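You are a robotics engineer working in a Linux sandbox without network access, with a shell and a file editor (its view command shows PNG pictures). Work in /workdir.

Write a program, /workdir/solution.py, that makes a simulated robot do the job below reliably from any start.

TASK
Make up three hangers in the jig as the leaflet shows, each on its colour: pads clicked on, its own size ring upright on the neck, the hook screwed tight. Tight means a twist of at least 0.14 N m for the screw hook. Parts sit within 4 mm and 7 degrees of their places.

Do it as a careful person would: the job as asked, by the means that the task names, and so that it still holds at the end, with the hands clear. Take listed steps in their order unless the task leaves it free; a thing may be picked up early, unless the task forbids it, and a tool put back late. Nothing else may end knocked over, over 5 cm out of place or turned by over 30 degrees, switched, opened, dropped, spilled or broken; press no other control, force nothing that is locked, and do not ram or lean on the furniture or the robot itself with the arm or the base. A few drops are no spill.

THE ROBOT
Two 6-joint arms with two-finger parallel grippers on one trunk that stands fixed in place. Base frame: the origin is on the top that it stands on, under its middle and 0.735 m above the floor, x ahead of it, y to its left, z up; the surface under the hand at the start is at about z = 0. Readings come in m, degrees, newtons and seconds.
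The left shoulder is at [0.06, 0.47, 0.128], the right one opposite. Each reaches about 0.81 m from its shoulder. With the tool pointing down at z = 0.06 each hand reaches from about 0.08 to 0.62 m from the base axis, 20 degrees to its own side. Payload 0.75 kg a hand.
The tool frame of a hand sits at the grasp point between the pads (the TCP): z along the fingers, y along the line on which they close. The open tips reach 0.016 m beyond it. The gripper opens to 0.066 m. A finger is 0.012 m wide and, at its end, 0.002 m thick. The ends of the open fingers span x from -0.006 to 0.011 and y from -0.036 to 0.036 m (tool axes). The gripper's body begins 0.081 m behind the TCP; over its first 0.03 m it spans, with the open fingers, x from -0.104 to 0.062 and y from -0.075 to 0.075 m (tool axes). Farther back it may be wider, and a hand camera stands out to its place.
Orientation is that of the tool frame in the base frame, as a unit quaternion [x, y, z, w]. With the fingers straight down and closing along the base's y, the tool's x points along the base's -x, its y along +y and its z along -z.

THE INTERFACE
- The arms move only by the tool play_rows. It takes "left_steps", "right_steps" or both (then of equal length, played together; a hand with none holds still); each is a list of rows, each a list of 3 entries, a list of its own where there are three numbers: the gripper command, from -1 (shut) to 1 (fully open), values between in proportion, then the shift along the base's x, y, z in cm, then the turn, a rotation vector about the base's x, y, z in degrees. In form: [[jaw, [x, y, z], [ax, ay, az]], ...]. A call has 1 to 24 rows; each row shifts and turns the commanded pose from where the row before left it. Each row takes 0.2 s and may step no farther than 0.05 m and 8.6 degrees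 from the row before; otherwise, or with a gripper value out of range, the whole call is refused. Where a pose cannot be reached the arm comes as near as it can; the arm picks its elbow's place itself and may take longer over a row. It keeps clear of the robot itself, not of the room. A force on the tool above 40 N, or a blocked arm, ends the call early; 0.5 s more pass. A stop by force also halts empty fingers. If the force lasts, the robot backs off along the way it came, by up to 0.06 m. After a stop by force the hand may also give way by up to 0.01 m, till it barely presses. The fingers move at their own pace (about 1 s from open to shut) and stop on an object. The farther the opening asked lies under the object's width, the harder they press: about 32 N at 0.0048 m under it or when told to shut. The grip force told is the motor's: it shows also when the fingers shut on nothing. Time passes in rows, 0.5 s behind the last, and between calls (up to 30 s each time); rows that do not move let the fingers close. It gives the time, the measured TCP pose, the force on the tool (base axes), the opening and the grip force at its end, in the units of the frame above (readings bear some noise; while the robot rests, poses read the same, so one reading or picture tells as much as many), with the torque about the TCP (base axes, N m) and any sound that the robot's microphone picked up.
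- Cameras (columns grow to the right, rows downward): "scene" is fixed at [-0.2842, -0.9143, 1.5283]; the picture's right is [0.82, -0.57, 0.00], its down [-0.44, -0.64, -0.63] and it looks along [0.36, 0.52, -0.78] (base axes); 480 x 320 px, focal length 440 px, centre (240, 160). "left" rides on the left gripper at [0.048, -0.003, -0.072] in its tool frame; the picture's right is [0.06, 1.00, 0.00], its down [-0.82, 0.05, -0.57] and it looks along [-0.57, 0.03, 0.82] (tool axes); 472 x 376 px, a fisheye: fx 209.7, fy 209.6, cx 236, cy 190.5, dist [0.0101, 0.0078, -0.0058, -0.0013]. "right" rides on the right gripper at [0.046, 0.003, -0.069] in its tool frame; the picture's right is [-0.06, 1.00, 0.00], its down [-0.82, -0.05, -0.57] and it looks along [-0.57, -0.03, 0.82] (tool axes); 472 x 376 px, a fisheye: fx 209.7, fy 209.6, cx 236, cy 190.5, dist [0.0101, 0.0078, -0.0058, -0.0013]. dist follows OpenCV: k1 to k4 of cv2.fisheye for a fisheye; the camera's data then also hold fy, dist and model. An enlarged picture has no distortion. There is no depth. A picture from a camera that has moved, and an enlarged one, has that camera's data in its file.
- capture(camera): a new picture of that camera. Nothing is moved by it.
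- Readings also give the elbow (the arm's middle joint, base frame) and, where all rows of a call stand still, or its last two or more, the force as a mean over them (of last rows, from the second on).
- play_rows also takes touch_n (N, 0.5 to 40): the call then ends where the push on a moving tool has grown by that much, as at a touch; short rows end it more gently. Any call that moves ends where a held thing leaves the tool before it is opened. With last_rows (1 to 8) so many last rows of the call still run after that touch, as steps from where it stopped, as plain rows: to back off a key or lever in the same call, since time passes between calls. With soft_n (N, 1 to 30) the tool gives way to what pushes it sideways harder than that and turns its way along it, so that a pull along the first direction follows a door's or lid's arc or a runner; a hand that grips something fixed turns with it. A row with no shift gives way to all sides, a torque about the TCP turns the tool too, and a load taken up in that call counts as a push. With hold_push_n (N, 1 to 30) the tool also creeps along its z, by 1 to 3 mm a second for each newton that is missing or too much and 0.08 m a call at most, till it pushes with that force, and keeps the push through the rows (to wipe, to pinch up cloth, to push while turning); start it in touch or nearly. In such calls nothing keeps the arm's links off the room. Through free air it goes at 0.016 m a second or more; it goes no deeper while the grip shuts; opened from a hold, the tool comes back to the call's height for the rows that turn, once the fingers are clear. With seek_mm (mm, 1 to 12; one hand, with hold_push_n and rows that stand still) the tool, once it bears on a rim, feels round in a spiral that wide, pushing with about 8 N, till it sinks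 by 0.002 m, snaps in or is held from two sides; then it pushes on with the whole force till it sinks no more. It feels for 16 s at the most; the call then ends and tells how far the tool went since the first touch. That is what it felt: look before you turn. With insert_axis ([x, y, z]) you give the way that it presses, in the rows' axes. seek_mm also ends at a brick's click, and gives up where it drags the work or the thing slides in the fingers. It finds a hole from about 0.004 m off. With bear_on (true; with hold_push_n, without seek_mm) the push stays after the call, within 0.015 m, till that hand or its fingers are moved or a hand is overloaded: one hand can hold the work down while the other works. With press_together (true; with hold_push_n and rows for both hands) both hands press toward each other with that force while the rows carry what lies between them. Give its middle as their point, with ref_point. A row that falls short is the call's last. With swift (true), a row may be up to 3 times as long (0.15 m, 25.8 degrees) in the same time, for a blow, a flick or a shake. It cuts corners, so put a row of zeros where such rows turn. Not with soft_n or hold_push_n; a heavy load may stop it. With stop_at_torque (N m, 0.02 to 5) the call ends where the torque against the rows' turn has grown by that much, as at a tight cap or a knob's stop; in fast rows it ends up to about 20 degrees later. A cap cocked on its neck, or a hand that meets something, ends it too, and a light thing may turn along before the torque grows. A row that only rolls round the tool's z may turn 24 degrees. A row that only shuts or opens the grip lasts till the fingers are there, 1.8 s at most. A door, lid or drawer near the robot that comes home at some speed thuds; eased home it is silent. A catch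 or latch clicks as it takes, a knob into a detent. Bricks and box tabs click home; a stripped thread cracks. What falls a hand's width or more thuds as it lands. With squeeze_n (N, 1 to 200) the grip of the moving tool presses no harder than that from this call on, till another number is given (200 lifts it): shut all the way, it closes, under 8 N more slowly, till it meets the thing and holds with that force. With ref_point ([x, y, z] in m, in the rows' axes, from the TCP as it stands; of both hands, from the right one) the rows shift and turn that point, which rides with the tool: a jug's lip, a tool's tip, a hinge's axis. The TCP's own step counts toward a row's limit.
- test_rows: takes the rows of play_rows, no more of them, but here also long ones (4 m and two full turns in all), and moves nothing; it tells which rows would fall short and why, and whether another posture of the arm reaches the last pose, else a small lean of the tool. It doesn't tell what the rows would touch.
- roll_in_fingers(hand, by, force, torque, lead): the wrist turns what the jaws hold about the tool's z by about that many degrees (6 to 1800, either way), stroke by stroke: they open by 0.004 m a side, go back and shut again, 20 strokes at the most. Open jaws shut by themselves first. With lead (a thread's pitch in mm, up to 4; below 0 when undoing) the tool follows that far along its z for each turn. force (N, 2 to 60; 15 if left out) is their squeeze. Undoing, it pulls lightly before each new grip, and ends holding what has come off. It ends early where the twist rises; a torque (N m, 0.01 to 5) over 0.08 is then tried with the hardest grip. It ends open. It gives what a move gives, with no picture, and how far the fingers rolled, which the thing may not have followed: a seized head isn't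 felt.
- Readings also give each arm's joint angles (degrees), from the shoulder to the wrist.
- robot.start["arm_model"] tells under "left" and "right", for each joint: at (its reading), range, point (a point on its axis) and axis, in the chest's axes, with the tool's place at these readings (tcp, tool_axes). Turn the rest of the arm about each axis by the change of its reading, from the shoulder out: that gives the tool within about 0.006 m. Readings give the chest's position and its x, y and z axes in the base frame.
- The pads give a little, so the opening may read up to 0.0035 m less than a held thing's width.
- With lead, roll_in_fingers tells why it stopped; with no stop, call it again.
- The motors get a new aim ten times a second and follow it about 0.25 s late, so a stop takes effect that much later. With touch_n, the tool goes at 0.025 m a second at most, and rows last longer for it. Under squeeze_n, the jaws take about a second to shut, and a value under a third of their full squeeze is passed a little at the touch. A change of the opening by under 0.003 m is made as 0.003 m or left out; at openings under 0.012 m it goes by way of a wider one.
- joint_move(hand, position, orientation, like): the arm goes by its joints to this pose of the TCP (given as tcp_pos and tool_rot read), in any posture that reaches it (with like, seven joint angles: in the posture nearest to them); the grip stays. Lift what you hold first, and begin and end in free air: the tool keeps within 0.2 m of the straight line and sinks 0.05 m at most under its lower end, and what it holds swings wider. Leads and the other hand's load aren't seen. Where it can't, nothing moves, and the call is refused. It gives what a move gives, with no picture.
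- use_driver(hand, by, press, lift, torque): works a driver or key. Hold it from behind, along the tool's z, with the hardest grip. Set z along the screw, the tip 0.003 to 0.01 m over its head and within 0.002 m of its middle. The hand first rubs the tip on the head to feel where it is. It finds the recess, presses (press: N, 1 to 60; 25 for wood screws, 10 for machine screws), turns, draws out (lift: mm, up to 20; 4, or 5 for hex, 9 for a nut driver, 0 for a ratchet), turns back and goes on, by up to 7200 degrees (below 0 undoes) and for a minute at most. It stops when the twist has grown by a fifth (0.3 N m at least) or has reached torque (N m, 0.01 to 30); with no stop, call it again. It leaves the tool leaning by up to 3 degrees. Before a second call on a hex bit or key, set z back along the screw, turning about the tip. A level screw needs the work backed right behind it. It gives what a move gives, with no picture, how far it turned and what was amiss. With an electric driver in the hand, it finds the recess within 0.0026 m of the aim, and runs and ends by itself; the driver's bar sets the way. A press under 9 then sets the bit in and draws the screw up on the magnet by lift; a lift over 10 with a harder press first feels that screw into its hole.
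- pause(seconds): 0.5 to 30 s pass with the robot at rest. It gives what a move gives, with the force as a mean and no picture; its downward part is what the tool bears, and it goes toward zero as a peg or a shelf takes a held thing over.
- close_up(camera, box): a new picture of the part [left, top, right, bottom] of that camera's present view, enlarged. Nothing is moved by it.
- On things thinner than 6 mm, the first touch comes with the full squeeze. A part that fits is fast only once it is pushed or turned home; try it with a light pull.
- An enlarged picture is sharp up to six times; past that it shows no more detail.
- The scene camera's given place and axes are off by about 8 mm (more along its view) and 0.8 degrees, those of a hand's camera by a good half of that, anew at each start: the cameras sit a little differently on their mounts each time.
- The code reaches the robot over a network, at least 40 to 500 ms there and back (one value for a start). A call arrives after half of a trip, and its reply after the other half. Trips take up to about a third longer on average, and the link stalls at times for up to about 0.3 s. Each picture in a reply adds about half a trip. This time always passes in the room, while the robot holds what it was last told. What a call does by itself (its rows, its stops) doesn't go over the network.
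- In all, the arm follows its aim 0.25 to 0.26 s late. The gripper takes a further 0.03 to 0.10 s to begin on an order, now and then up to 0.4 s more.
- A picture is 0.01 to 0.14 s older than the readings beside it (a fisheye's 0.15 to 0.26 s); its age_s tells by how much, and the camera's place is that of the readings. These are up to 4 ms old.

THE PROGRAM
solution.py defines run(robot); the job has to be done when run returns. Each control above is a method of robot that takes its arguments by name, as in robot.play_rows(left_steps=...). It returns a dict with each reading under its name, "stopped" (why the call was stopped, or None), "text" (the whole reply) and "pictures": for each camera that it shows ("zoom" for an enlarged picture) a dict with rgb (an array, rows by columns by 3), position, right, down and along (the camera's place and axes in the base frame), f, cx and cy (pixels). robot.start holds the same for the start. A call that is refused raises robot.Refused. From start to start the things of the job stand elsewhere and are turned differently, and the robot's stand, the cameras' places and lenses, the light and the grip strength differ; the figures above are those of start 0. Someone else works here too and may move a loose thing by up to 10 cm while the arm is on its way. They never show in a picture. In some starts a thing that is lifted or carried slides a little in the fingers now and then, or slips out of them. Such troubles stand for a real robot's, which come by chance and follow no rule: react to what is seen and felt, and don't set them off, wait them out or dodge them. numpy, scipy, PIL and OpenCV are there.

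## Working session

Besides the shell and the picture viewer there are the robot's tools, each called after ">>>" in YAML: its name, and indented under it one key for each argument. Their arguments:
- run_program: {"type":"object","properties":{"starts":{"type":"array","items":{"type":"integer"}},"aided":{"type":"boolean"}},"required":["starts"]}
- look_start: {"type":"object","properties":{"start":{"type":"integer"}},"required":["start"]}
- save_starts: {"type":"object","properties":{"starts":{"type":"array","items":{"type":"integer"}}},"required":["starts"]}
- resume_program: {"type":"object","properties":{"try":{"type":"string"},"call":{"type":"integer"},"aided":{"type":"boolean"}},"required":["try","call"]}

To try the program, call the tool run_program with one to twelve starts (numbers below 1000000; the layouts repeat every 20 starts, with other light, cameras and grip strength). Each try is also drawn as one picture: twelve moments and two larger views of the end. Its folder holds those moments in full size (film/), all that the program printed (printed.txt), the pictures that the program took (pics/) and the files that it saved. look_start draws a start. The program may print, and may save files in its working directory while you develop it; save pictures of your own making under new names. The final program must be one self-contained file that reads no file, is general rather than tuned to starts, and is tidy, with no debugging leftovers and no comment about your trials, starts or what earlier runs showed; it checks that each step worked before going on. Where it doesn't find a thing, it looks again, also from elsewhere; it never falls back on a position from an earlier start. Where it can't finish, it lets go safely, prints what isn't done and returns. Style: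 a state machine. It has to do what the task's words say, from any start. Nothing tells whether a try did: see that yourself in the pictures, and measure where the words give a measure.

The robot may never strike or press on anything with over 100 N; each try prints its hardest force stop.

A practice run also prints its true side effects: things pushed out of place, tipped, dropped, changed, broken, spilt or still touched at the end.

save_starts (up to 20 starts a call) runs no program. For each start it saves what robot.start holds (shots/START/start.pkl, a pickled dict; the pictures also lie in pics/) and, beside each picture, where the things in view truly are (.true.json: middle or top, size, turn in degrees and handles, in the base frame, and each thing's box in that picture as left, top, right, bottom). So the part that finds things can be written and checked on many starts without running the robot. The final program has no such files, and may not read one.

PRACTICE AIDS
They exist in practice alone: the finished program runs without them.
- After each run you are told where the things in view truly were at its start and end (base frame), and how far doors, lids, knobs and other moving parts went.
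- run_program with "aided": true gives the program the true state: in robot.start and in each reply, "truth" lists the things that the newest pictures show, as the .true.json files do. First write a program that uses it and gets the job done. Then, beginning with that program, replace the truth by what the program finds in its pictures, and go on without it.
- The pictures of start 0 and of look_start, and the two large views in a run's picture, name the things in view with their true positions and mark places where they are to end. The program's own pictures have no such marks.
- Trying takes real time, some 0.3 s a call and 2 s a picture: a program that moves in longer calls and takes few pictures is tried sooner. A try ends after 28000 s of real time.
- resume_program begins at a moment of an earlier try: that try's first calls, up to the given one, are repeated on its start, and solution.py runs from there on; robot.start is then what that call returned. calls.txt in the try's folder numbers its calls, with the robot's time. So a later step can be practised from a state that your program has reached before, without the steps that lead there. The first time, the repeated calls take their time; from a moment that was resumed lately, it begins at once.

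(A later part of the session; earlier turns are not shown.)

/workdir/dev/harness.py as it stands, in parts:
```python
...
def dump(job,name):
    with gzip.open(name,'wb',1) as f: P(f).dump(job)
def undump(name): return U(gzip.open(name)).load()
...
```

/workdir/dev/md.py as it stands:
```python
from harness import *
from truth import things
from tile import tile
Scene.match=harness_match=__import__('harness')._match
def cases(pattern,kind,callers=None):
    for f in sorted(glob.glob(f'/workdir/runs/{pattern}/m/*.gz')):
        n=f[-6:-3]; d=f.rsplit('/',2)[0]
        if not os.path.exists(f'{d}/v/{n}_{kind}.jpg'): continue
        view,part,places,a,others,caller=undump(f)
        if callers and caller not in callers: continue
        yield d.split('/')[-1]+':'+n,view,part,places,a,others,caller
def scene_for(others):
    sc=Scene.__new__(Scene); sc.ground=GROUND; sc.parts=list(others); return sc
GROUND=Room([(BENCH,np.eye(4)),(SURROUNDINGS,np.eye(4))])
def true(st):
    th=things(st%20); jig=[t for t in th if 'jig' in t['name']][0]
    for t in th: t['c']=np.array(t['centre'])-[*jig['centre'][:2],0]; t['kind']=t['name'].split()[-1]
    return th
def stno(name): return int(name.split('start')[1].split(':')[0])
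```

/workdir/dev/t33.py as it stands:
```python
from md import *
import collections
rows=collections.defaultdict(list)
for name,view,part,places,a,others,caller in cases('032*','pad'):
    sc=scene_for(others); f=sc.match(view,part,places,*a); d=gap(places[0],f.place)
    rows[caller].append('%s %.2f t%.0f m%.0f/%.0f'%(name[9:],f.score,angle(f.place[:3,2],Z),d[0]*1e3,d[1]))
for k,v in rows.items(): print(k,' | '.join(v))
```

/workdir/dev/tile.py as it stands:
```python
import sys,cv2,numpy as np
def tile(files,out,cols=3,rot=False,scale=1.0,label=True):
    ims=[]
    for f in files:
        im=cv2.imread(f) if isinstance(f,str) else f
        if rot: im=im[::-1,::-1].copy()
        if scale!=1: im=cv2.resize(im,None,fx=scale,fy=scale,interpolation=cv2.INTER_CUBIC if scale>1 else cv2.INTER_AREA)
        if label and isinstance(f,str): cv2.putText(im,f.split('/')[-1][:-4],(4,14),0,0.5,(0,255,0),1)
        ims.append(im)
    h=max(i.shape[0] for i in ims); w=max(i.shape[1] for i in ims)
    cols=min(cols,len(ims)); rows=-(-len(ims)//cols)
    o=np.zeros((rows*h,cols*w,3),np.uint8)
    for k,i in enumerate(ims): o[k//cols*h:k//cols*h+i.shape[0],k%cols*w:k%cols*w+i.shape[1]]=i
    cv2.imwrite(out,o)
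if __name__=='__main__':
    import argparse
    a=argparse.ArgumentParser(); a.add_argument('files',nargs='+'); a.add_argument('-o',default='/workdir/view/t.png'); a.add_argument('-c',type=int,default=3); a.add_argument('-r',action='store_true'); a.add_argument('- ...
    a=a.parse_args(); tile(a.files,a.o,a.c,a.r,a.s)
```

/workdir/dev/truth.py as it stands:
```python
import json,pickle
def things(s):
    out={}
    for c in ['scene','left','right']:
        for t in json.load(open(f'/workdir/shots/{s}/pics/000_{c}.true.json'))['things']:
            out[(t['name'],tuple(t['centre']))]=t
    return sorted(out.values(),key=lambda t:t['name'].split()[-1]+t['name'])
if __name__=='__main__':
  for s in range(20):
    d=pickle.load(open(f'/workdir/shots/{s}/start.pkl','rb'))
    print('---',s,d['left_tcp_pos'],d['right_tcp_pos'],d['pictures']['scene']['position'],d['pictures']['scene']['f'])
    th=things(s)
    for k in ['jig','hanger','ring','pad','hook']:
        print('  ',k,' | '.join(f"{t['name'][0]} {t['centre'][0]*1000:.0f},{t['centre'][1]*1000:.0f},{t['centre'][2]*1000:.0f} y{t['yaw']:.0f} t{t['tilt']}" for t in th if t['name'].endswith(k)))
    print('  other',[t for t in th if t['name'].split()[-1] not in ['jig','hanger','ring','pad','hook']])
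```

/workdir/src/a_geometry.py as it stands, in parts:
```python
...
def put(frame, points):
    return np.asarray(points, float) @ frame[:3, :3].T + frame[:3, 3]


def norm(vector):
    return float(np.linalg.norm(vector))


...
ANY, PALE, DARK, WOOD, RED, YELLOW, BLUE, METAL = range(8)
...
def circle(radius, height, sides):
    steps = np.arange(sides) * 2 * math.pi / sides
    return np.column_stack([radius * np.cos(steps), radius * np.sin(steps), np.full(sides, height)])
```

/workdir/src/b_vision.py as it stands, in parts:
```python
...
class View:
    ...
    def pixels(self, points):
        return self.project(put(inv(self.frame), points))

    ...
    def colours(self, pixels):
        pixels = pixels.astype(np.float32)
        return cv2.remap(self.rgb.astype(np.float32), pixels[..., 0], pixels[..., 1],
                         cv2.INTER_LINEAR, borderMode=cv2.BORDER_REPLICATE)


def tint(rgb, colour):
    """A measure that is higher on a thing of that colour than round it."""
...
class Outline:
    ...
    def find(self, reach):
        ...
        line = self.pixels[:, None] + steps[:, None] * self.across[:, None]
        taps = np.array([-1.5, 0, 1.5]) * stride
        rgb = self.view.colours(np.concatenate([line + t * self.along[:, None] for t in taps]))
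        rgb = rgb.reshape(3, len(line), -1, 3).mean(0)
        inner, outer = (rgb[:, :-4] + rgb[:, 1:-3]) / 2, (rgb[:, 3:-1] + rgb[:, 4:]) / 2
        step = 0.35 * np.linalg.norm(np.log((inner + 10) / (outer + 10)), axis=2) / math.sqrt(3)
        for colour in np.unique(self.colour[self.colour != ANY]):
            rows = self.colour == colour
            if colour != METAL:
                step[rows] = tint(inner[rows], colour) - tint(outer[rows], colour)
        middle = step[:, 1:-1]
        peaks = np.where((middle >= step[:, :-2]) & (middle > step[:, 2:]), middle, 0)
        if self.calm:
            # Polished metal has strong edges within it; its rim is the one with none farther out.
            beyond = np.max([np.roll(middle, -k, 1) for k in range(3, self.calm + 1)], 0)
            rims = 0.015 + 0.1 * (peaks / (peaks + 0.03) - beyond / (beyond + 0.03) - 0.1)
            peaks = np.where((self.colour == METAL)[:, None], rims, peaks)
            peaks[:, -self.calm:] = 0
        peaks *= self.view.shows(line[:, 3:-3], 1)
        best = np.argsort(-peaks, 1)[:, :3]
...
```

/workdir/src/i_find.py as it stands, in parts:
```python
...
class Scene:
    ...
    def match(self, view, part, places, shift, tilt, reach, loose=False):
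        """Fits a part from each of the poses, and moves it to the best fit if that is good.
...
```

View /workdir/view/t.png

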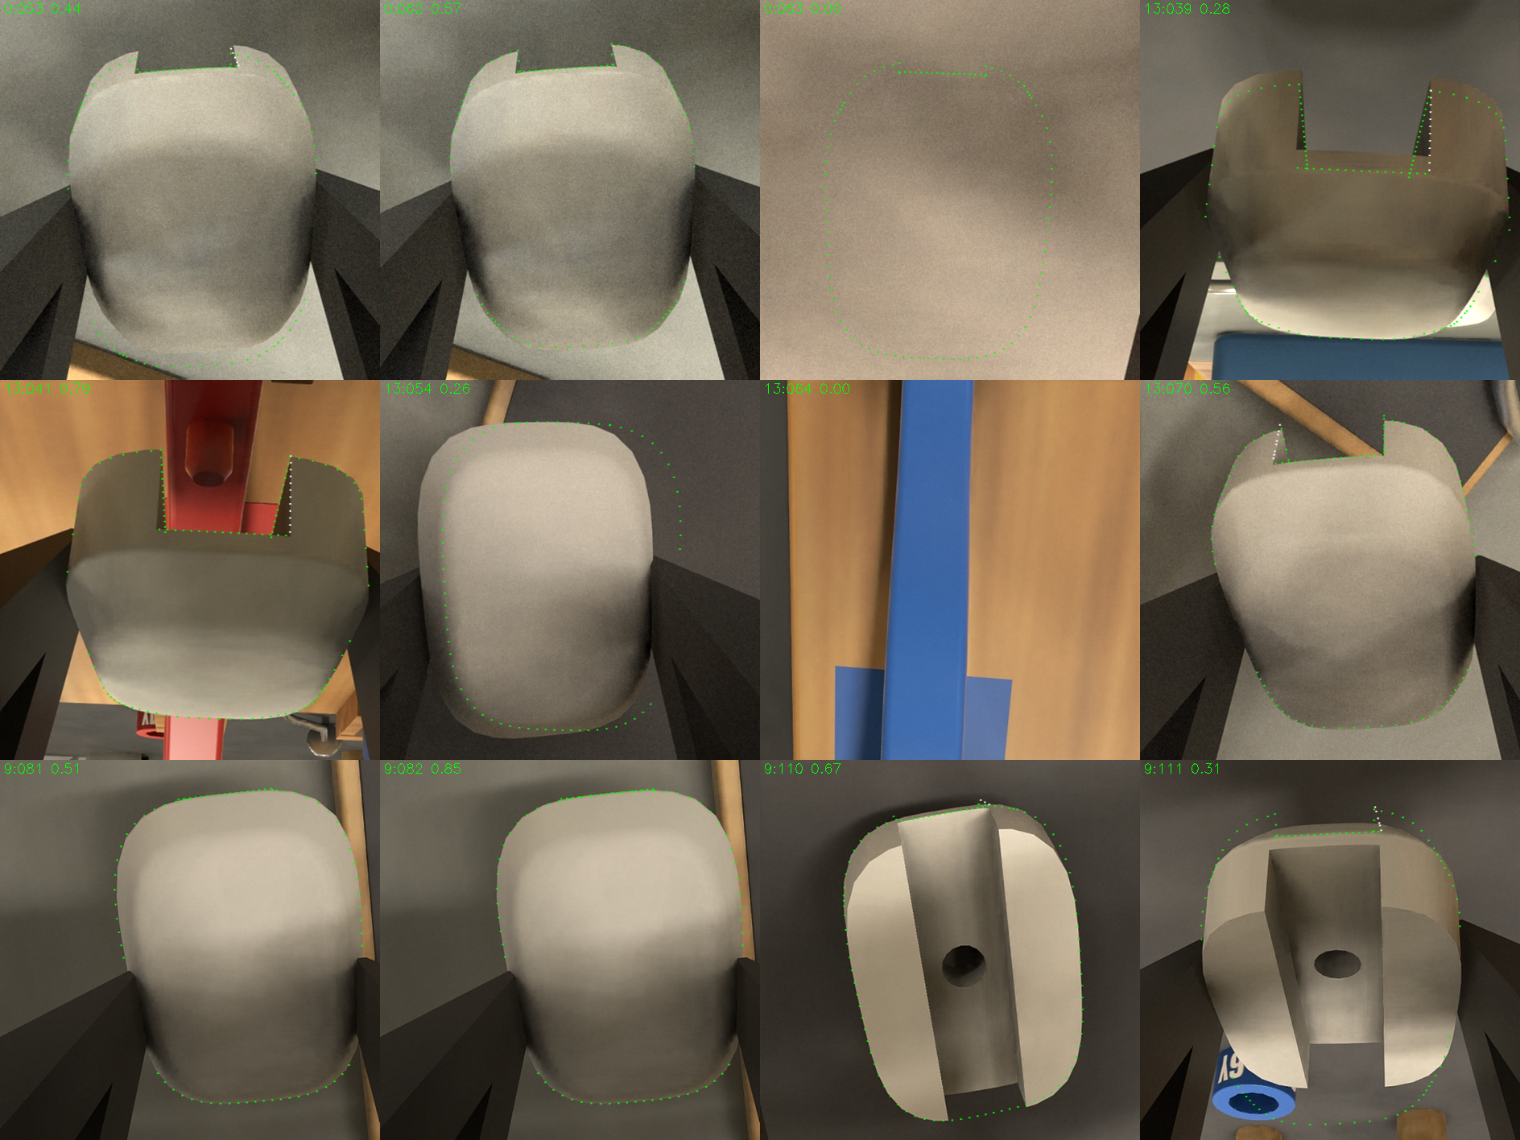

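```bash
cd /workdir; python3 - <<'E'
p='src/b_vision.py'; s=open(p).read()
s=s.replace("""            if colour != METAL:
                step[rows] = tint(inner[rows], colour) - tint(outer[rows], colour)
""","""            if colour != METAL:
                signed = tint(inner[rows], colour) - tint(outer[rows], colour)
                step[rows] = np.maximum(signed, 0.6 * step[rows]) if colour == PALE else signed
""")
open(p,'w').write(s)
E
cd dev; python3 t33.py | sed -e 's/ m[0-9]*\/[0-9]*//g' | cut -c1-1500; cat > t35.py <<'E'
from md import *
rows=[]
for name,view,part,places,a,others,caller in cases('03[0-2]*','hook'):
    sc=scene_for(others); f=sc.match(view,part,places,*a)
    c=put(f.place,part.kind.middle); d=min(norm((t['c']-c)[:2]) for t in true(stno(name)) if t['kind']=='hook')
    print(name[1:3]+name[9:],caller[:3],'%.2f %.2f d%.0f'%(f.score,f.share,d*1e3),end=' | ')
E
python3 t35.py
```

```text
examine 0:004 0.32 t18 | 0:005 0.33 t13 | 0:006 0.28 t90 | 0:007 0.38 t29 | 0:010 0.73 t0 | 0:011 0.94 t24 | 0:016 0.94 t0 | 0:017 0.90 t27 | 0:018 0.98 t1 | 0:025 0.93 t0 | 0:064 0.80 t0 | 13:003 0.34 t95 | 13:004 0.20 t87 | 13:007 0.89 t9 | 13:008 0.88 t0 | 13:012 1.00 t0 | 13:013 0.83 t28 | 13:014 0.96 t0 | 13:016 0.88 t21 | 9:003 0.33 t18 | 9:004 0.32 t12 | 9:006 0.80 t0 | 9:009 0.99 t0 | 9:010 0.27 t12 | 9:012 0.18 t9 | 9:014 0.99 t0 | 9:015 0.92 t0 | 9:016 0.94 t18 | 9:017 0.70 t172 | 9:086 0.17 t11 | 9:087 0.17 t19 | 9:088 0.17 t22 | 9:089 0.29 t36 | 9:090 0.33 t18 | 9:091 0.36 t19 | 9:092 0.30 t86 | 9:093 0.20 t28 | 9:094 0.12 t23 | 9:109 0.95 t179
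approach 0:043 0.95 t24 | 0:051 0.96 t0 | 0:054 0.91 t0 | 0:060 0.97 t0 | 0:063 0.00 t0 | 0:065 0.95 t0 | 0:066 0.99 t0 | 0:074 1.00 t0 | 0:082 1.00 t1 | 0:090 0.99 t29 | 0:093 0.96 t0 | 13:031 0.96 t0 | 13:037 1.00 t0 | 13:038 0.88 t0 | 13:047 1.00 t0 | 13:053 1.00 t0 | 13:069 0.78 t26 | 13:077 0.84 t28 | 9:042 0.92 t0 | 9:050 0.93 t0 | 9:053 0.84 t0 | 9:061 0.95 t0 | 9:064 0.85 t0 | 9:072 1.00 t19 | 9:080 0.91 t1 | 9:095 0.94 t1 | 9:110 0.66 t8
look_in_hand 0:044 0.90 t24 | 0:045 0.91 t6 | 0:052 0.87 t0 | 0:053 0.76 t7 | 0:055 0.77 t1 | 0:056 0.88 t6 | 0:061 0.90 t0 | 0:062 0.75 t7 | 0:067 0.73 t8 | 0:068 0.98 t11 | 0:075 1.00 t1 | 0:076 1.00 t3 | 0:083 0.88 t0 | 0:084 0.90 t6 | 0:091 0.79 t25 | 0:092 0.90 t4 | 0:094 0.89 t0 | 0:095 0.89 t6 | 13:032 0.85 t0 | 13:033 0.89 t6 | 13:039 0.68 t1 | 13:040 0.69 t1 | 13:041 0.90 t0 | 13:048 0.98 t1 | 13:049 0.98 t1 | 13:054 0.30 t11 | 13:055 0.91 t1 | 13:056 1.00 t10 | 13:058 1.00 t1 | 13:070 0.82 t25 | 13:071 0.90 t8 | 13:078 0.86 t27 | 13:079 0.88 t6 | 9:043 0.99 t1 | 9:044 0.96 t3 | 9:051 0.80 t0 | 9:052 0.79 t6 | 9:054 0.67 t0 | 9:055 0.87 t6 | 9:062 0.82 t0 | 9:063 0.80 t5 | 9:065 0.71 t0 | 9:066 0.85 t6 | 9:073 0.92 t20 | 9:074 0.98 t1 | 9:081 0.48 t2 | 9:082 0.88 t1 | 9:083 0.96 t3 | 9:096 0.87 t0 | 9:097 0.76 t4 | 9:099 0.66 t4 | 9:101 0.66 t4 | 9:103 0.70 t2 | 9:105 0.62 t2 | 9:107 0.71 t1 | 9:111 0.32 t18 | 9:112 0.50 t38 | 9:113 0.32 t3 | 9:114 0.44 t24 | 9:116 0.18 t8 | 9:117 0.22 t12 | 9:119 0.08 t2 | 9:120 0.32 t13 | 9:122 0.09 t4 | 9:123 0.37 t13 | 9:125 0.08 t8 | 9:126 0.44 t11 | 9:128 0.08 t6 | 9:129 0.35 t12
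sight_part 0:048 1.00 t1 | 0:050 0.97 t1 | 0:059 0.88 t1 | 0:071 1.00 t1 | 0:073 0.95 t1 | 0:079 0.93 t0 | 0:081 0.92 t1 | 0:087 0.98 t1 | 0:089 0.99 t1 | 0:098 0.96 t0 | 0:100 0.96 t0 | 13:036 0.95 t0 | 13:044 0.90 t0 | 13:046 0.96 t0 | 13:052 0.99 t1 | 13:061 1.00 t1 | 13:064 0.00 t3 | 13:066 1.00 t1 | 13:068 0.94 t0 | 13:074 0.94 t0 | 13:076 0.98 t0 | 13:082 0.95 t0 | 9:047 0.95 t1 | 9:049 0.96 t1 | 9:058 0.98 t0 | 9:060 0.98 t0 | 9:069 0.96 t1 | 9:071 0.97 t1 | 9:077 1.00 t1 | 9:079 0.90 t0
320:012 exa 0.41 0.40 d7 | 320:013 exa 0.11 0.07 d41 | 320:014 exa 0.39 0.43 d7 | 320:019 exa 0.52 0.47 d7 | 320:020 exa 0.04 0.11 d17 | 320:021 exa 0.41 0.34 d8 | 320:022 exa 0.09 0.08 d20 | 320:023 exa 0.42 0.37 d8 | 320:024 exa 0.08 0.09 d20 | 320:026 exa 0.25 0.33 d6 | 320:027 exa 0.79 0.66 d6 | 320:028 exa 0.06 0.07 d31 | 320:029 exa 0.35 0.40 d6 | 320:030 exa 0.78 0.62 d6 | 320:121 app 0.51 0.46 d7 | 320:122 loo 0.47 0.43 d7 | 320:123 loo 0.53 0.46 d112 | 320:125 loo 0.54 0.49 d108 | 320:128 sig 0.41 0.41 d112 | 320:130 sig 0.56 0.41 d114 | 320:133 sig 0.61 0.51 d112 | 320:134 app 0.00 0.05 d16 | 320:135 exa 0.31 0.35 d6 | 320:136 exa 0.08 0.10 d31 | 320:137 exa 0.24 0.18 d11 | 320:138 exa 0.33 0.32 d6 | 320:139 exa 0.08 0.08 d30 | 320:140 exa 0.24 0.17 d11 | 320:141 exa 0.45 0.39 d7 | 320:142 app 0.01 0.04 d15 | 320:143 exa 0.30 0.32 d6 | 320:144 exa 0.10 0.09 d29 | 320:145 exa 0.23 0.22 d11 | 320:146 exa 0.28 0.26 d6 | 320:147 exa 0.06 0.07 d30 | 320:148 exa 0.31 0.29 d7 | 320:149 exa 0.36 0.35 d7 | 320:150 exa 0.04 0.06 d31 | 320:151 exa 0.39 0.37 d6 | 320:152 exa 0.40 0.41 d7 | 320:153 exa 0.05 0.06 d32 | 320:154 exa 0.17 0.11 d11 | 320:155 exa 0.06 0.03 d40 | 320:156 exa 0.04 0.07 d20 | 320:157 exa 0.21 0.12 d11 | 320:158 exa 0.03 0.05 d18 | 320:159 exa 0.09 0.06 d32 |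 320:160 exa 0.31 0.35 d6 | 320:161 exa 0.04 0.04 d33 | 320:162 exa 0.31 0.36 d6 | 320:163 exa 0.05 0.06 d34 | 320:164 exa 0.44 0.39 d6 | 320:165 exa 0.12 0.12 d19 | 320:166 exa 0.25 0.23 d7 | 320:167 exa 0.08 0.14 d31 | 320:168 exa 0.35 0.30 d7 | 320:169 exa 0.40 0.42 d7 | 320:170 exa 0.03 0.13 d30 | 320:171 exa 0.14 0.13 d18 | 320:172 exa 0.12 0.11 d32 | 320:173 exa 0.19 0.13 d11 | 320:174 exa 0.11 0.07 d32 | 320:175 exa 0.32 0.30 d6 | 320:176 exa 0.46 0.34 d7 | 320:177 exa 0.19 0.25 d7 | 320:178 exa 0.09 0.12 d29 | 320:179 exa 0.31 0.33 d7 | 320:180 exa 0.40 0.42 d7 | 320:181 exa 0.04 0.12 d30 | 320:182 exa 0.12 0.13 d18 | 320:183 exa 0.12 0.11 d33 | 320:184 exa 0.19 0.13 d11 | 320:185 exa 0.06 0.04 d41 | 3213:009 exa 0.54 0.40 d7 | 3213:010 exa 0.54 0.46 d7 | 3213:011 exa 0.11 0.19 d25 | 3213:015 exa 0.44 0.30 d7 | 3213:104 app 0.43 0.40 d8 | 3213:105 loo 0.76 0.61 d6 | 3213:106 loo 0.43 0.35 d241 | 3213:109 sig 0.48 0.48 d236 | 3213:112 sig 0.56 0.55 d234 | 3213:113 app 0.67 0.56 d7 | 3213:114 loo 0.79 0.57 d8 | 3213:115 loo 0.58 0.46 d250 | 3213:117 loo 0.61 0.45 d249 | 3213:120 sig 0.51 0.51 d247 | 3213:123 sig 0.58 0.42 d247 | 3213:124 exa 0.40 0.31 d7 | 3213:125 exa 0.13 0.13 d46 | 3213:126 exa 0.40 0.31 d6 | 3213:127 exa 0.38 0.28 d7 | 3213:128 exa 0.12 0.10 d44 | 3213:129 exa 0.41 0.27 d7 | 3213:130 exa 0.26 0.23 d7 | 3213:131 exa 0.05 0.07 d36 | 3213:132 exa 0.40 0.33 d7 | 3213:133 exa 0.10 0.10 d37 | 3213:134 exa 0.28 0.25 d7 | 3213:135 exa 0.04 0.07 d27 | 3213:136 exa 0.18 0.12 d45 | 3213:137 exa 0.35 0.29 d6 | 3213:138 exa 0.01 0.09 d27 | 3213:139 exa 0.41 0.36 d6 | 3213:140 exa 0.38 0.35 d6 | 3213:141 exa 0.39 0.28 d7 | 3213:142 exa 0.10 0.12 d46 | 3213:143 exa 0.39 0.28 d7 | 3213:144 exa 0.12 0.13 d46 | 3213:145 exa 0.42 0.31 d7 | 3213:146 exa 0.50 0.43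 d6 | 329:011 exa 0.32 0.28 d7 | 329:018 exa 0.26 0.33 d7 | 329:019 exa 0.51 0.42 d7 | 329:020 exa 0.01 0.04 d17 | 329:021 exa 0.11 0.11 d44 | 329:022 exa 0.31 0.33 d7 | 329:023 exa 0.08 0.09 d10 | 329:024 exa 0.31 0.26 d8 | 329:025 exa 0.35 0.39 d8 | 329:026 exa 0.01 0.07 d18 | 329:027 exa 0.40 0.43 d8 | 329:028 exa 0.11 0.12 d10 | 329:029 exa 0.49 0.48 d7 | 329:085 exa 0.49 0.44 d7 | 
```

```bash
cd /workdir/dev; cat > t34.py <<'E'
from md import *
want=sys.argv[2:]; ims=[]
for name,view,part,places,a,others,caller in cases('032*',sys.argv[1]):
    if name[9:] not in want: continue
    sc=scene_for(others); f=sc.match(view,part,places,*a)
    im=np.clip(view.rgb[...,::-1]*(200/np.percentile(view.rgb,98)),0,255).astype(np.uint8)
    o=f.outlines[0]; scale=view.focal[0]/norm(part.centre-view.frame[:3,3])
    for p,n,m in zip(o.pixels,o.across,f.misses): cv2.circle(im,tuple(np.rint(p+n*3).astype(int)),1,(0,255,0) if m<max(.0009*scale,1.5) else (0,0,255),-1)
    cv2.putText(im,'%s %.2f'%(name[9:],f.score),(4,16),0,.55,(0,255,0),1); ims.append(im)
tile(ims,'/workdir/view/t.png',3)
E
python3 t34.py hook 0:012 0:026 0:135 0:137 0:146 13:127 13:134 9:018 9:024
```

```text
(no output)
```

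View /workdir/view/t.png

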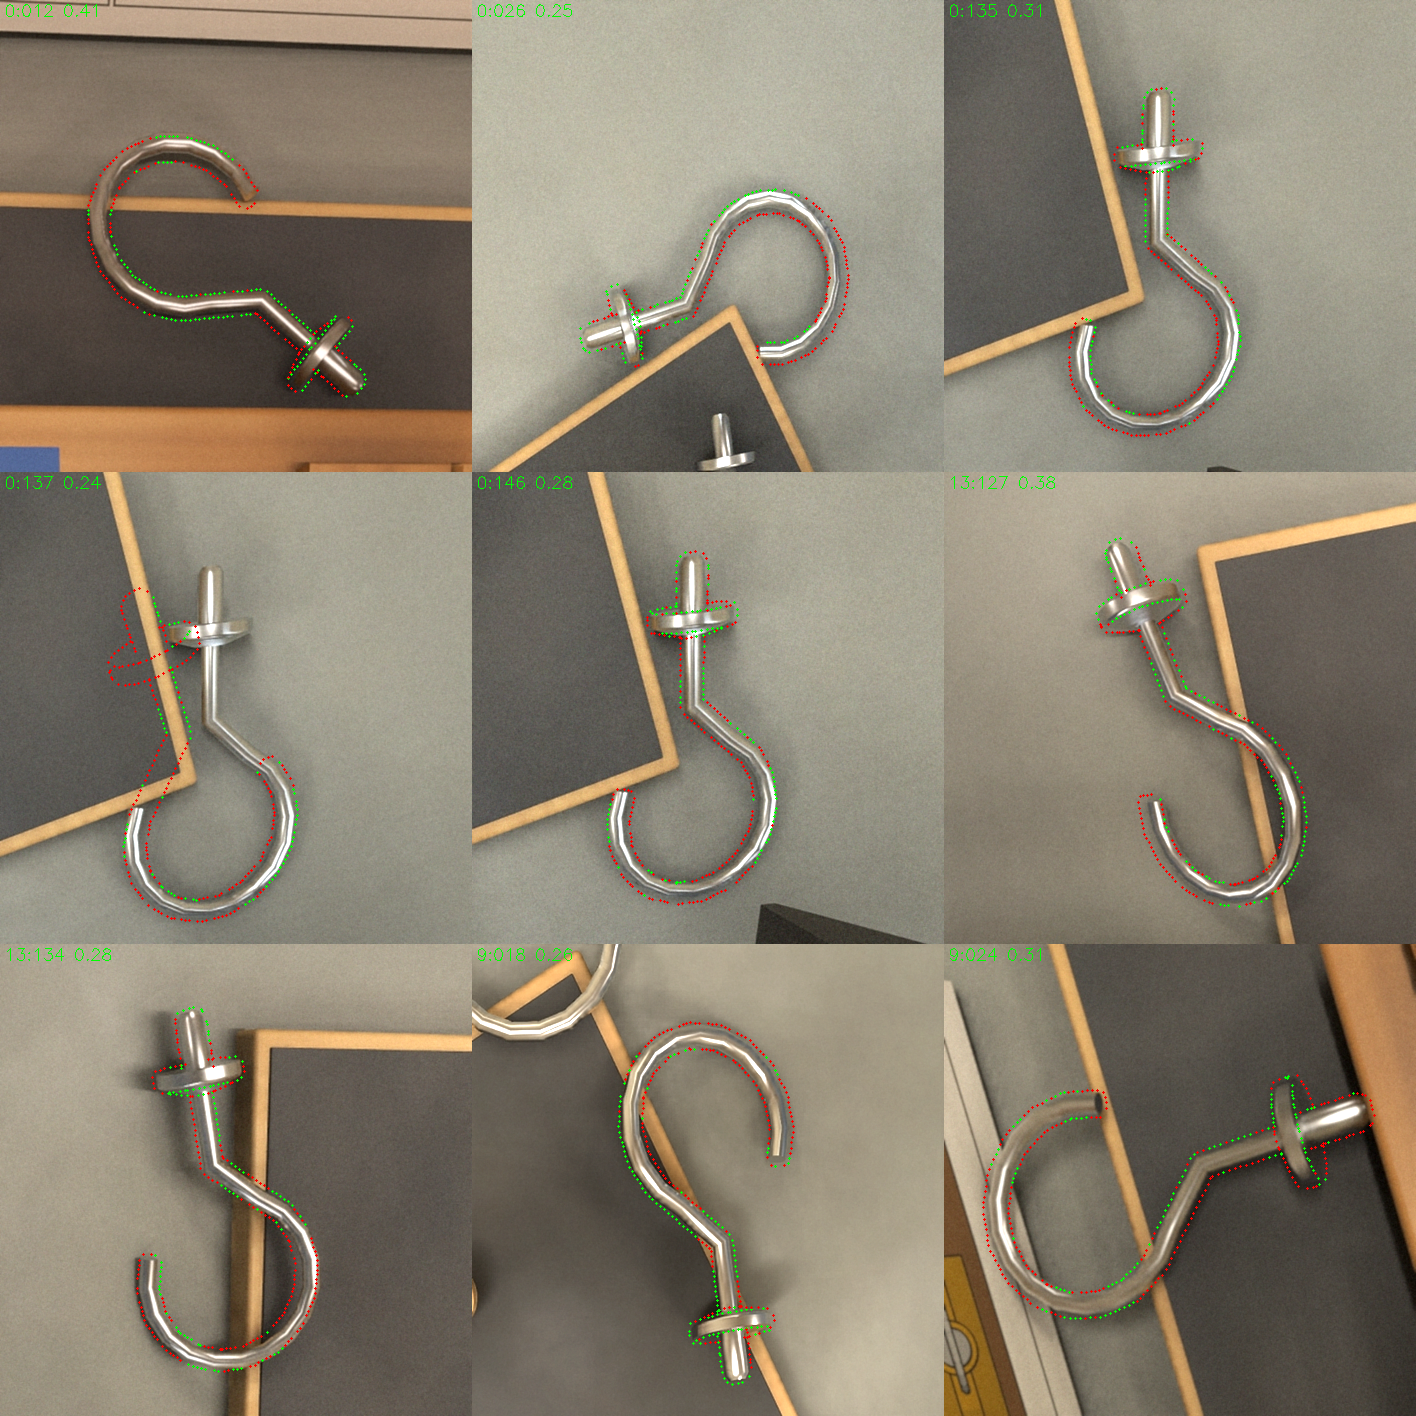

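```bash
cd /workdir/dev; cat > t35.py <<'E'
from md import *
def hs(outline,scale,thr=.1,k=1.0):
    wire=outline.local[:,2]>6*MM
    steps=(np.linspace(-4.4,4.4,23)-WIRE)*MM*scale
    line=outline.pixels[wire,None]+steps[:,None]*outline.across[wire,None]
    shade=np.log(np.mean([outline.view.colours(line+t*MM*scale*outline.along[wire,None]) for t in (-.3,0,.3)],0).sum(2)+30)
    sides=np.stack([shade[:,:4],shade[:,-4:]],1)
    lo,hi=sides.mean(2).min(1),sides.mean(2).max(1)
    inner=shade[:,7:-7]
    dev=np.maximum(inner.max(1)-hi,lo-inner.min(1))
    found=dev>thr+k*np.ptp(sides,axis=2).min(1)
    stem=outline.local[wire,2]<32*MM
    return min(found[c].mean() for c in (stem,~stem) if c.sum()>10)
import pickle
if not os.path.exists('hookfits.gz'):
  rows=[]
  for name,view,part,places,a,others,caller in cases('03[0-2]*','hook'):
    sc=scene_for(others); f=sc.match(view,part,places,*a); scale=view.focal[0]/norm(part.centre-view.frame[:3,3])
    c=put(f.place,part.kind.middle); d=min(norm((t['c']-c)[:2]) for t in true(stno(name)) if t['kind']=='hook')
    rows.append((name[9:],caller,f.outlines[0],scale,f.score,d,f.place))
  dump(rows,'hookfits.gz')
rows=undump('hookfits.gz')
for thr,k in ((.1,1),(.06,1),(.06,2),(.15,1),(.04,3)):
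    T=[];F=[]
    for name,caller,o,scale,sc,d,pl in rows:
        s=hs(o,scale,thr,k); (T if (sc>.245 and (d<.009 or caller[0] in 'ls')) or (d<.0085 and sc>.18) else F).append((round(s,2),name))
    print(thr,k,'true',[(float(a),b) for a,b in sorted(T)[:7]],np.median([t[0] for t in T]),'\n   false',[(float(a),b) for a,b in sorted(F)[::-1][:7]])
E
python3 t35.py
```

```text
0.1 1 true [(0.48, '13:109'), (0.51, '9:011'), (0.54, '0:130'), (0.58, '13:105'), (0.62, '13:106'), (0.63, '0:122'), (0.66, '0:151')] 0.89 
   false [(0.94, '0:173'), (0.92, '0:184'), (0.88, '0:154'), (0.83, '0:144'), (0.79, '0:174'), (0.79, '0:161'), (0.79, '0:145')]
0.06 1 true [(0.6, '9:011'), (0.62, '0:130'), (0.63, '0:122'), (0.64, '13:105'), (0.65, '13:109'), (0.67, '13:106'), (0.69, '0:151')] 0.91 
   false [(0.94, '0:184'), (0.94, '0:173'), (0.92, '0:144'), (0.9, '0:154'), (0.87, '0:174'), (0.84, '0:161'), (0.81, '0:140')]
0.06 2 true [(0.48, '13:109'), (0.53, '0:122'), (0.54, '0:130'), (0.56, '9:011'), (0.57, '13:105'), (0.6, '13:106'), (0.62, '0:151')] 0.86 
   false [(0.9, '0:173'), (0.85, '0:144'), (0.84, '0:184'), (0.82, '0:154'), (0.77, '0:140'), (0.74, '0:145'), (0.72, '13:144')]
0.15 1 true [(0.42, '9:011'), (0.45, '13:109'), (0.47, '9:019'), (0.48, '0:130'), (0.51, '13:105'), (0.59, '13:106'), (0.59, '9:024')] 0.84 
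   false [(0.92, '0:173'), (0.9, '0:184'), (0.88, '0:154'), (0.81, '0:144'), (0.74, '0:145'), (0.72, '0:174'), (0.72, '0:140')]
0.04 3 true [(0.48, '13:109'), (0.5, '0:122'), (0.5, '0:130'), (0.52, '9:011'), (0.53, '13:105'), (0.55, '0:169'), (0.56, '0:149')] 0.81 
   false [(0.8, '0:173'), (0.77, '0:140'), (0.75, '0:144'), (0.74, '0:145'), (0.73, '0:184'), (0.72, '13:144'), (0.71, '13:142')]
```

```bash
cd /workdir/dev; python3 t34.py hook 0:173 0:154 0:144 0:174 0:161 0:145 13:144 13:109 9:011
```

```text
(no output)
```

View /workdir/view/t.png

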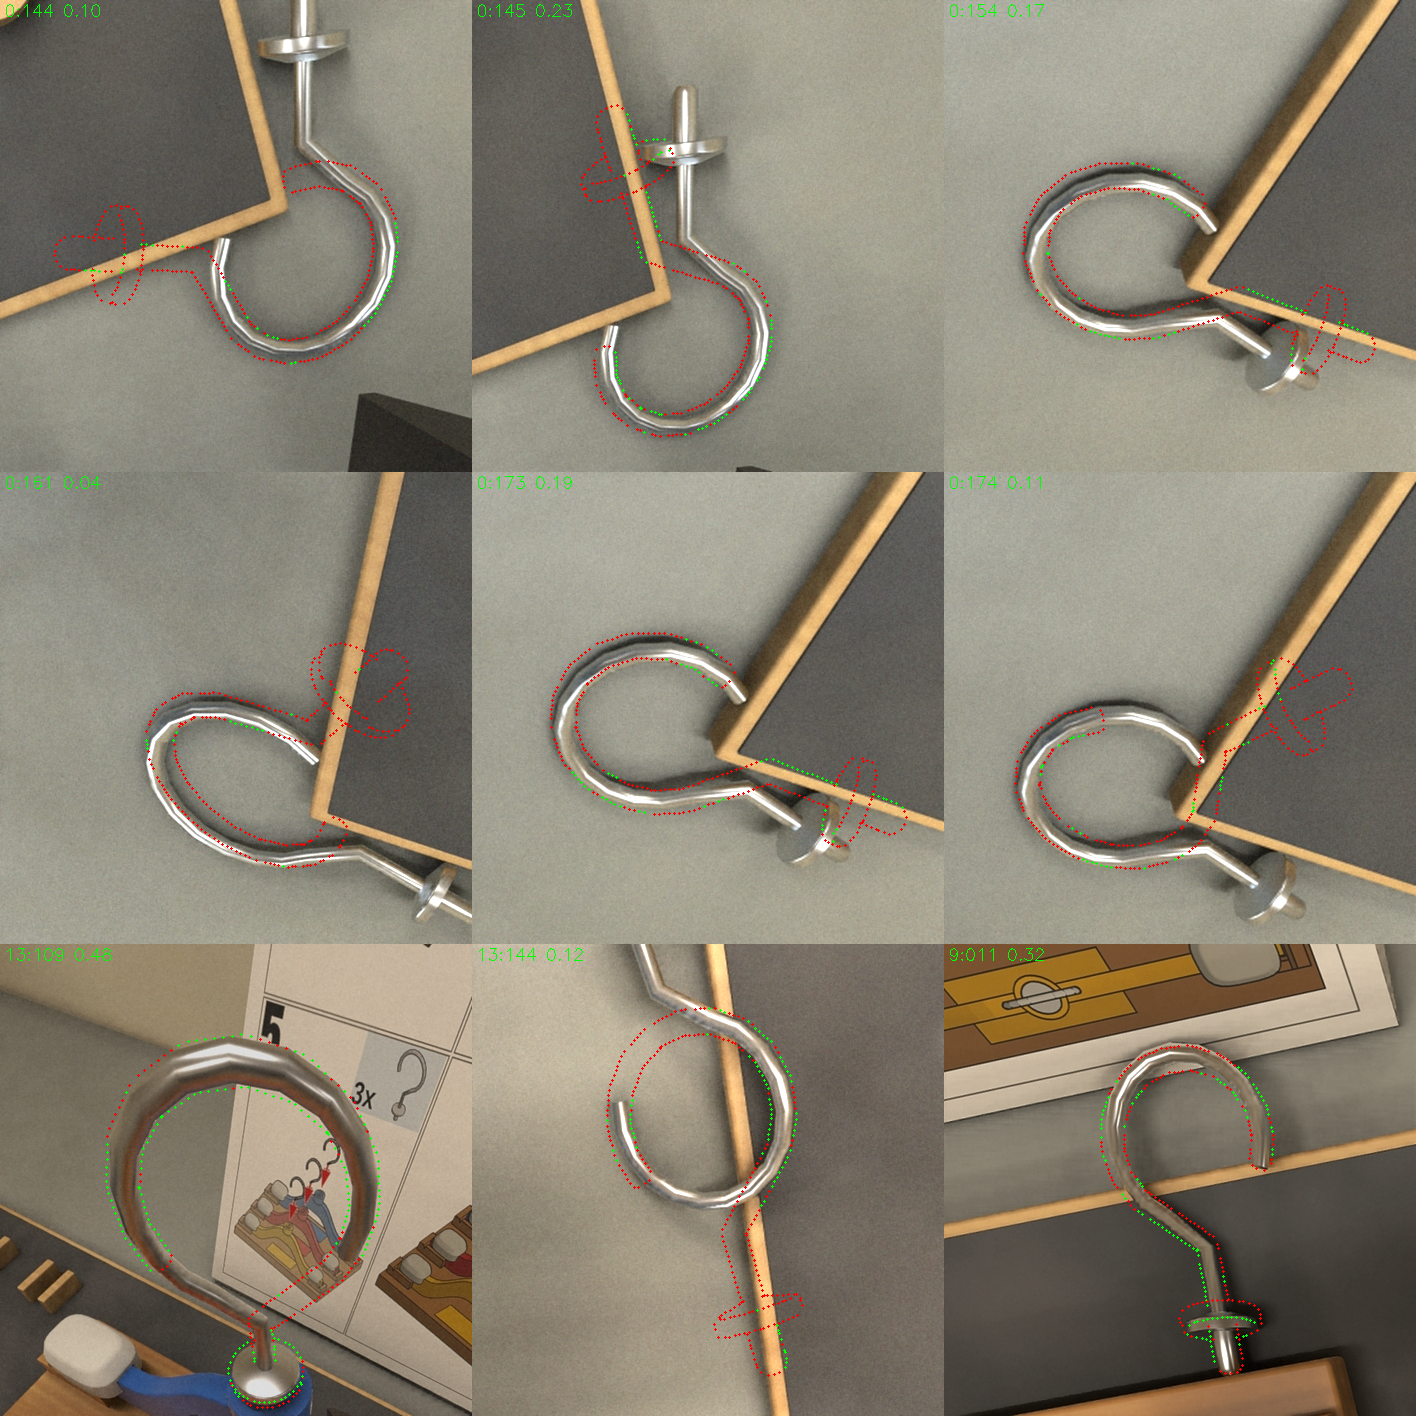

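```bash
cd /workdir/dev; python3 - <<'E'
s=open('t35.py').read()
a=s.index('def hs'); b=s.index('import pickle')
s=s[:a]+'''def hs(outline,scale,thr=.1,k=1.0,sat=.2):
    z=outline.local[:,2]/MM
    radius=np.where(z<0,3,WIRE)
    steps=(np.linspace(-1,1,23)*(radius[:,None]+2.3)-radius[:,None])*MM*scale
    line=outline.pixels[:,None]+steps[...,None]*outline.across[:,None]
    rgb=np.mean([outline.view.colours(line+t*MM*scale*outline.along[:,None]) for t in (-.3,0,.3)],0)
    shade=np.log(rgb.sum(2)+30)
    sides=np.stack([shade[:,:4],shade[:,-4:]],1)
    lo,hi=sides.mean(2).min(1),sides.mean(2).max(1)
    inner=shade[:,7:-7]
    dev=np.maximum(inner.max(1)-hi,lo-inner.min(1))
    grey=(np.ptp(rgb,axis=2)/(rgb.sum(2)+30))[np.arange(len(z)),7+inner.argmax(1)]<sat
    found=(dev>thr+k*np.ptp(sides,axis=2).min(1))&grey
    sh=sorted(found[(z>a)&(z<b)].mean() for a,b in ((-11,-1),(6,21),(23,35),(35,80)) if ((z>a)&(z<b)).sum()>6)
    return np.mean(sh[:2])
'''+s[b:]
s=s.replace("for thr,k in ((.1,1),(.06,1),(.06,2),(.15,1),(.04,3)):","for thr,k,sat in ((.06,1,.2),(.06,1,.15),(.06,1,.12),(.06,.5,.15),(.1,.5,.15),(.04,2,.15)):").replace("hs(o,scale,thr,k)","hs(o,scale,thr,k,sat)").replace("print(thr,k,","print(thr,k,sat,")
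open('t35.py','w').write(s)
E
python3 t35.py
```

```text
0.06 1 0.2 true [(0.36, '13:123'), (0.53, '13:109'), (0.55, '13:120'), (0.58, '0:130'), (0.63, '13:115'), (0.66, '0:122'), (0.66, '0:123')] 0.94 
   false [(0.96, '0:184'), (0.96, '0:173'), (0.92, '0:154'), (0.84, '0:140'), (0.82, '0:145'), (0.74, '0:185'), (0.72, '0:137')]
0.06 1 0.15 true [(0.28, '13:123'), (0.38, '13:109'), (0.39, '13:120'), (0.49, '13:112'), (0.56, '13:115'), (0.58, '0:130'), (0.59, '13:117')] 0.94 
   false [(0.66, '9:028'), (0.5, '0:182'), (0.43, '0:171'), (0.4, '0:158'), (0.37, '13:128'), (0.36, '0:172'), (0.34, '0:183')]
0.06 1 0.12 true [(0.26, '13:123'), (0.29, '13:109'), (0.3, '13:120'), (0.44, '13:115'), (0.46, '13:112'), (0.53, '13:117'), (0.56, '0:123')] 0.93 
   false [(0.65, '9:028'), (0.5, '0:182'), (0.43, '0:171'), (0.4, '0:158'), (0.37, '13:128'), (0.36, '0:172'), (0.34, '0:183')]
0.06 0.5 0.15 true [(0.28, '13:123'), (0.4, '13:109'), (0.4, '13:120'), (0.5, '13:112'), (0.58, '13:115'), (0.59, '0:130'), (0.61, '13:117')] 0.96 
   false [(0.7, '9:028'), (0.55, '0:182'), (0.53, '0:171'), (0.4, '0:158'), (0.38, '13:128'), (0.37, '0:172'), (0.34, '0:183')]
0.1 0.5 0.15 true [(0.28, '13:123'), (0.35, '13:109'), (0.39, '13:120'), (0.49, '13:112'), (0.51, '0:130'), (0.56, '13:115'), (0.58, '13:117')] 0.95 
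   false [(0.65, '9:028'), (0.49, '0:182'), (0.44, '0:171'), (0.39, '0:158'), (0.36, '13:128'), (0.35, '0:172'), (0.34, '0:183')]
0.04 2 0.15 true [(0.26, '13:123'), (0.36, '13:109'), (0.38, '13:120'), (0.47, '13:112'), (0.49, '0:130'), (0.51, '0:122'), (0.54, '13:115')] 0.91 
   false [(0.59, '9:028'), (0.39, '0:158'), (0.37, '13:128'), (0.34, '0:172'), (0.32, '0:182'), (0.31, '13:144'), (0.31, '13:142')]
```

```bash
cd /workdir/dev; python3 - <<'E'
s=open('t35.py').read()
s=s[:s.index('for thr,k,sat in')]+'''
T=[];F=[];H=[]
for name,caller,o,scale,sc,d,pl in rows:
    s=hs(o,scale,.06,1,.15); s2=hs(o,scale,.06,1,1)
    (H if caller[0] in 'ls' else T if (d<.0085 and sc>.18) else F).append((s,sc,s2,name))
for L,rev in ((T,1),(F,-1),(H,1)): print(' '.join('%s:%.2f/%.2f/%.2f'%(n,a,b,c) for a,b,c,n in sorted(L)[::rev][:14]))
'''
open('t35.py','w').write(s)
E
python3 t35.py
```

```text
0:151:0.69/0.39/0.69 0:149:0.70/0.36/0.70 0:180:0.70/0.40/0.70 0:152:0.72/0.40/0.72 0:169:0.72/0.40/0.72 9:019:0.74/0.51/0.74 9:011:0.79/0.32/0.79 9:025:0.82/0.35/0.82 9:027:0.83/0.40/0.83 0:019:0.84/0.52/0.84 13:113:0.84/0.67/0.86 0:141:0.87/0.45/0.88 0:160:0.88/0.31/0.88 13:104:0.89/0.43/0.89
9:028:0.66/0.11/0.68 0:182:0.50/0.12/0.51 0:171:0.43/0.14/0.46 0:158:0.40/0.03/0.44 13:128:0.37/0.12/0.82 0:172:0.36/0.12/0.64 0:183:0.34/0.12/0.59 13:144:0.31/0.12/0.78 13:142:0.31/0.10/0.78 13:133:0.27/0.10/0.34 0:139:0.23/0.08/0.63 0:147:0.23/0.06/0.68 9:023:0.21/0.08/0.23 13:011:0.20/0.11/0.20
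13:123:0.28/0.58/0.87 13:109:0.38/0.48/0.61 13:120:0.39/0.51/0.79 13:112:0.49/0.56/0.89 13:115:0.56/0.58/0.92 0:130:0.58/0.56/0.59 13:117:0.59/0.61/0.92 0:123:0.60/0.53/0.86 0:125:0.64/0.54/0.82 0:122:0.66/0.47/0.66 13:106:0.67/0.43/0.83 0:128:0.71/0.41/0.82 13:105:0.80/0.76/0.81 0:133:0.85/0.61/0.92
```

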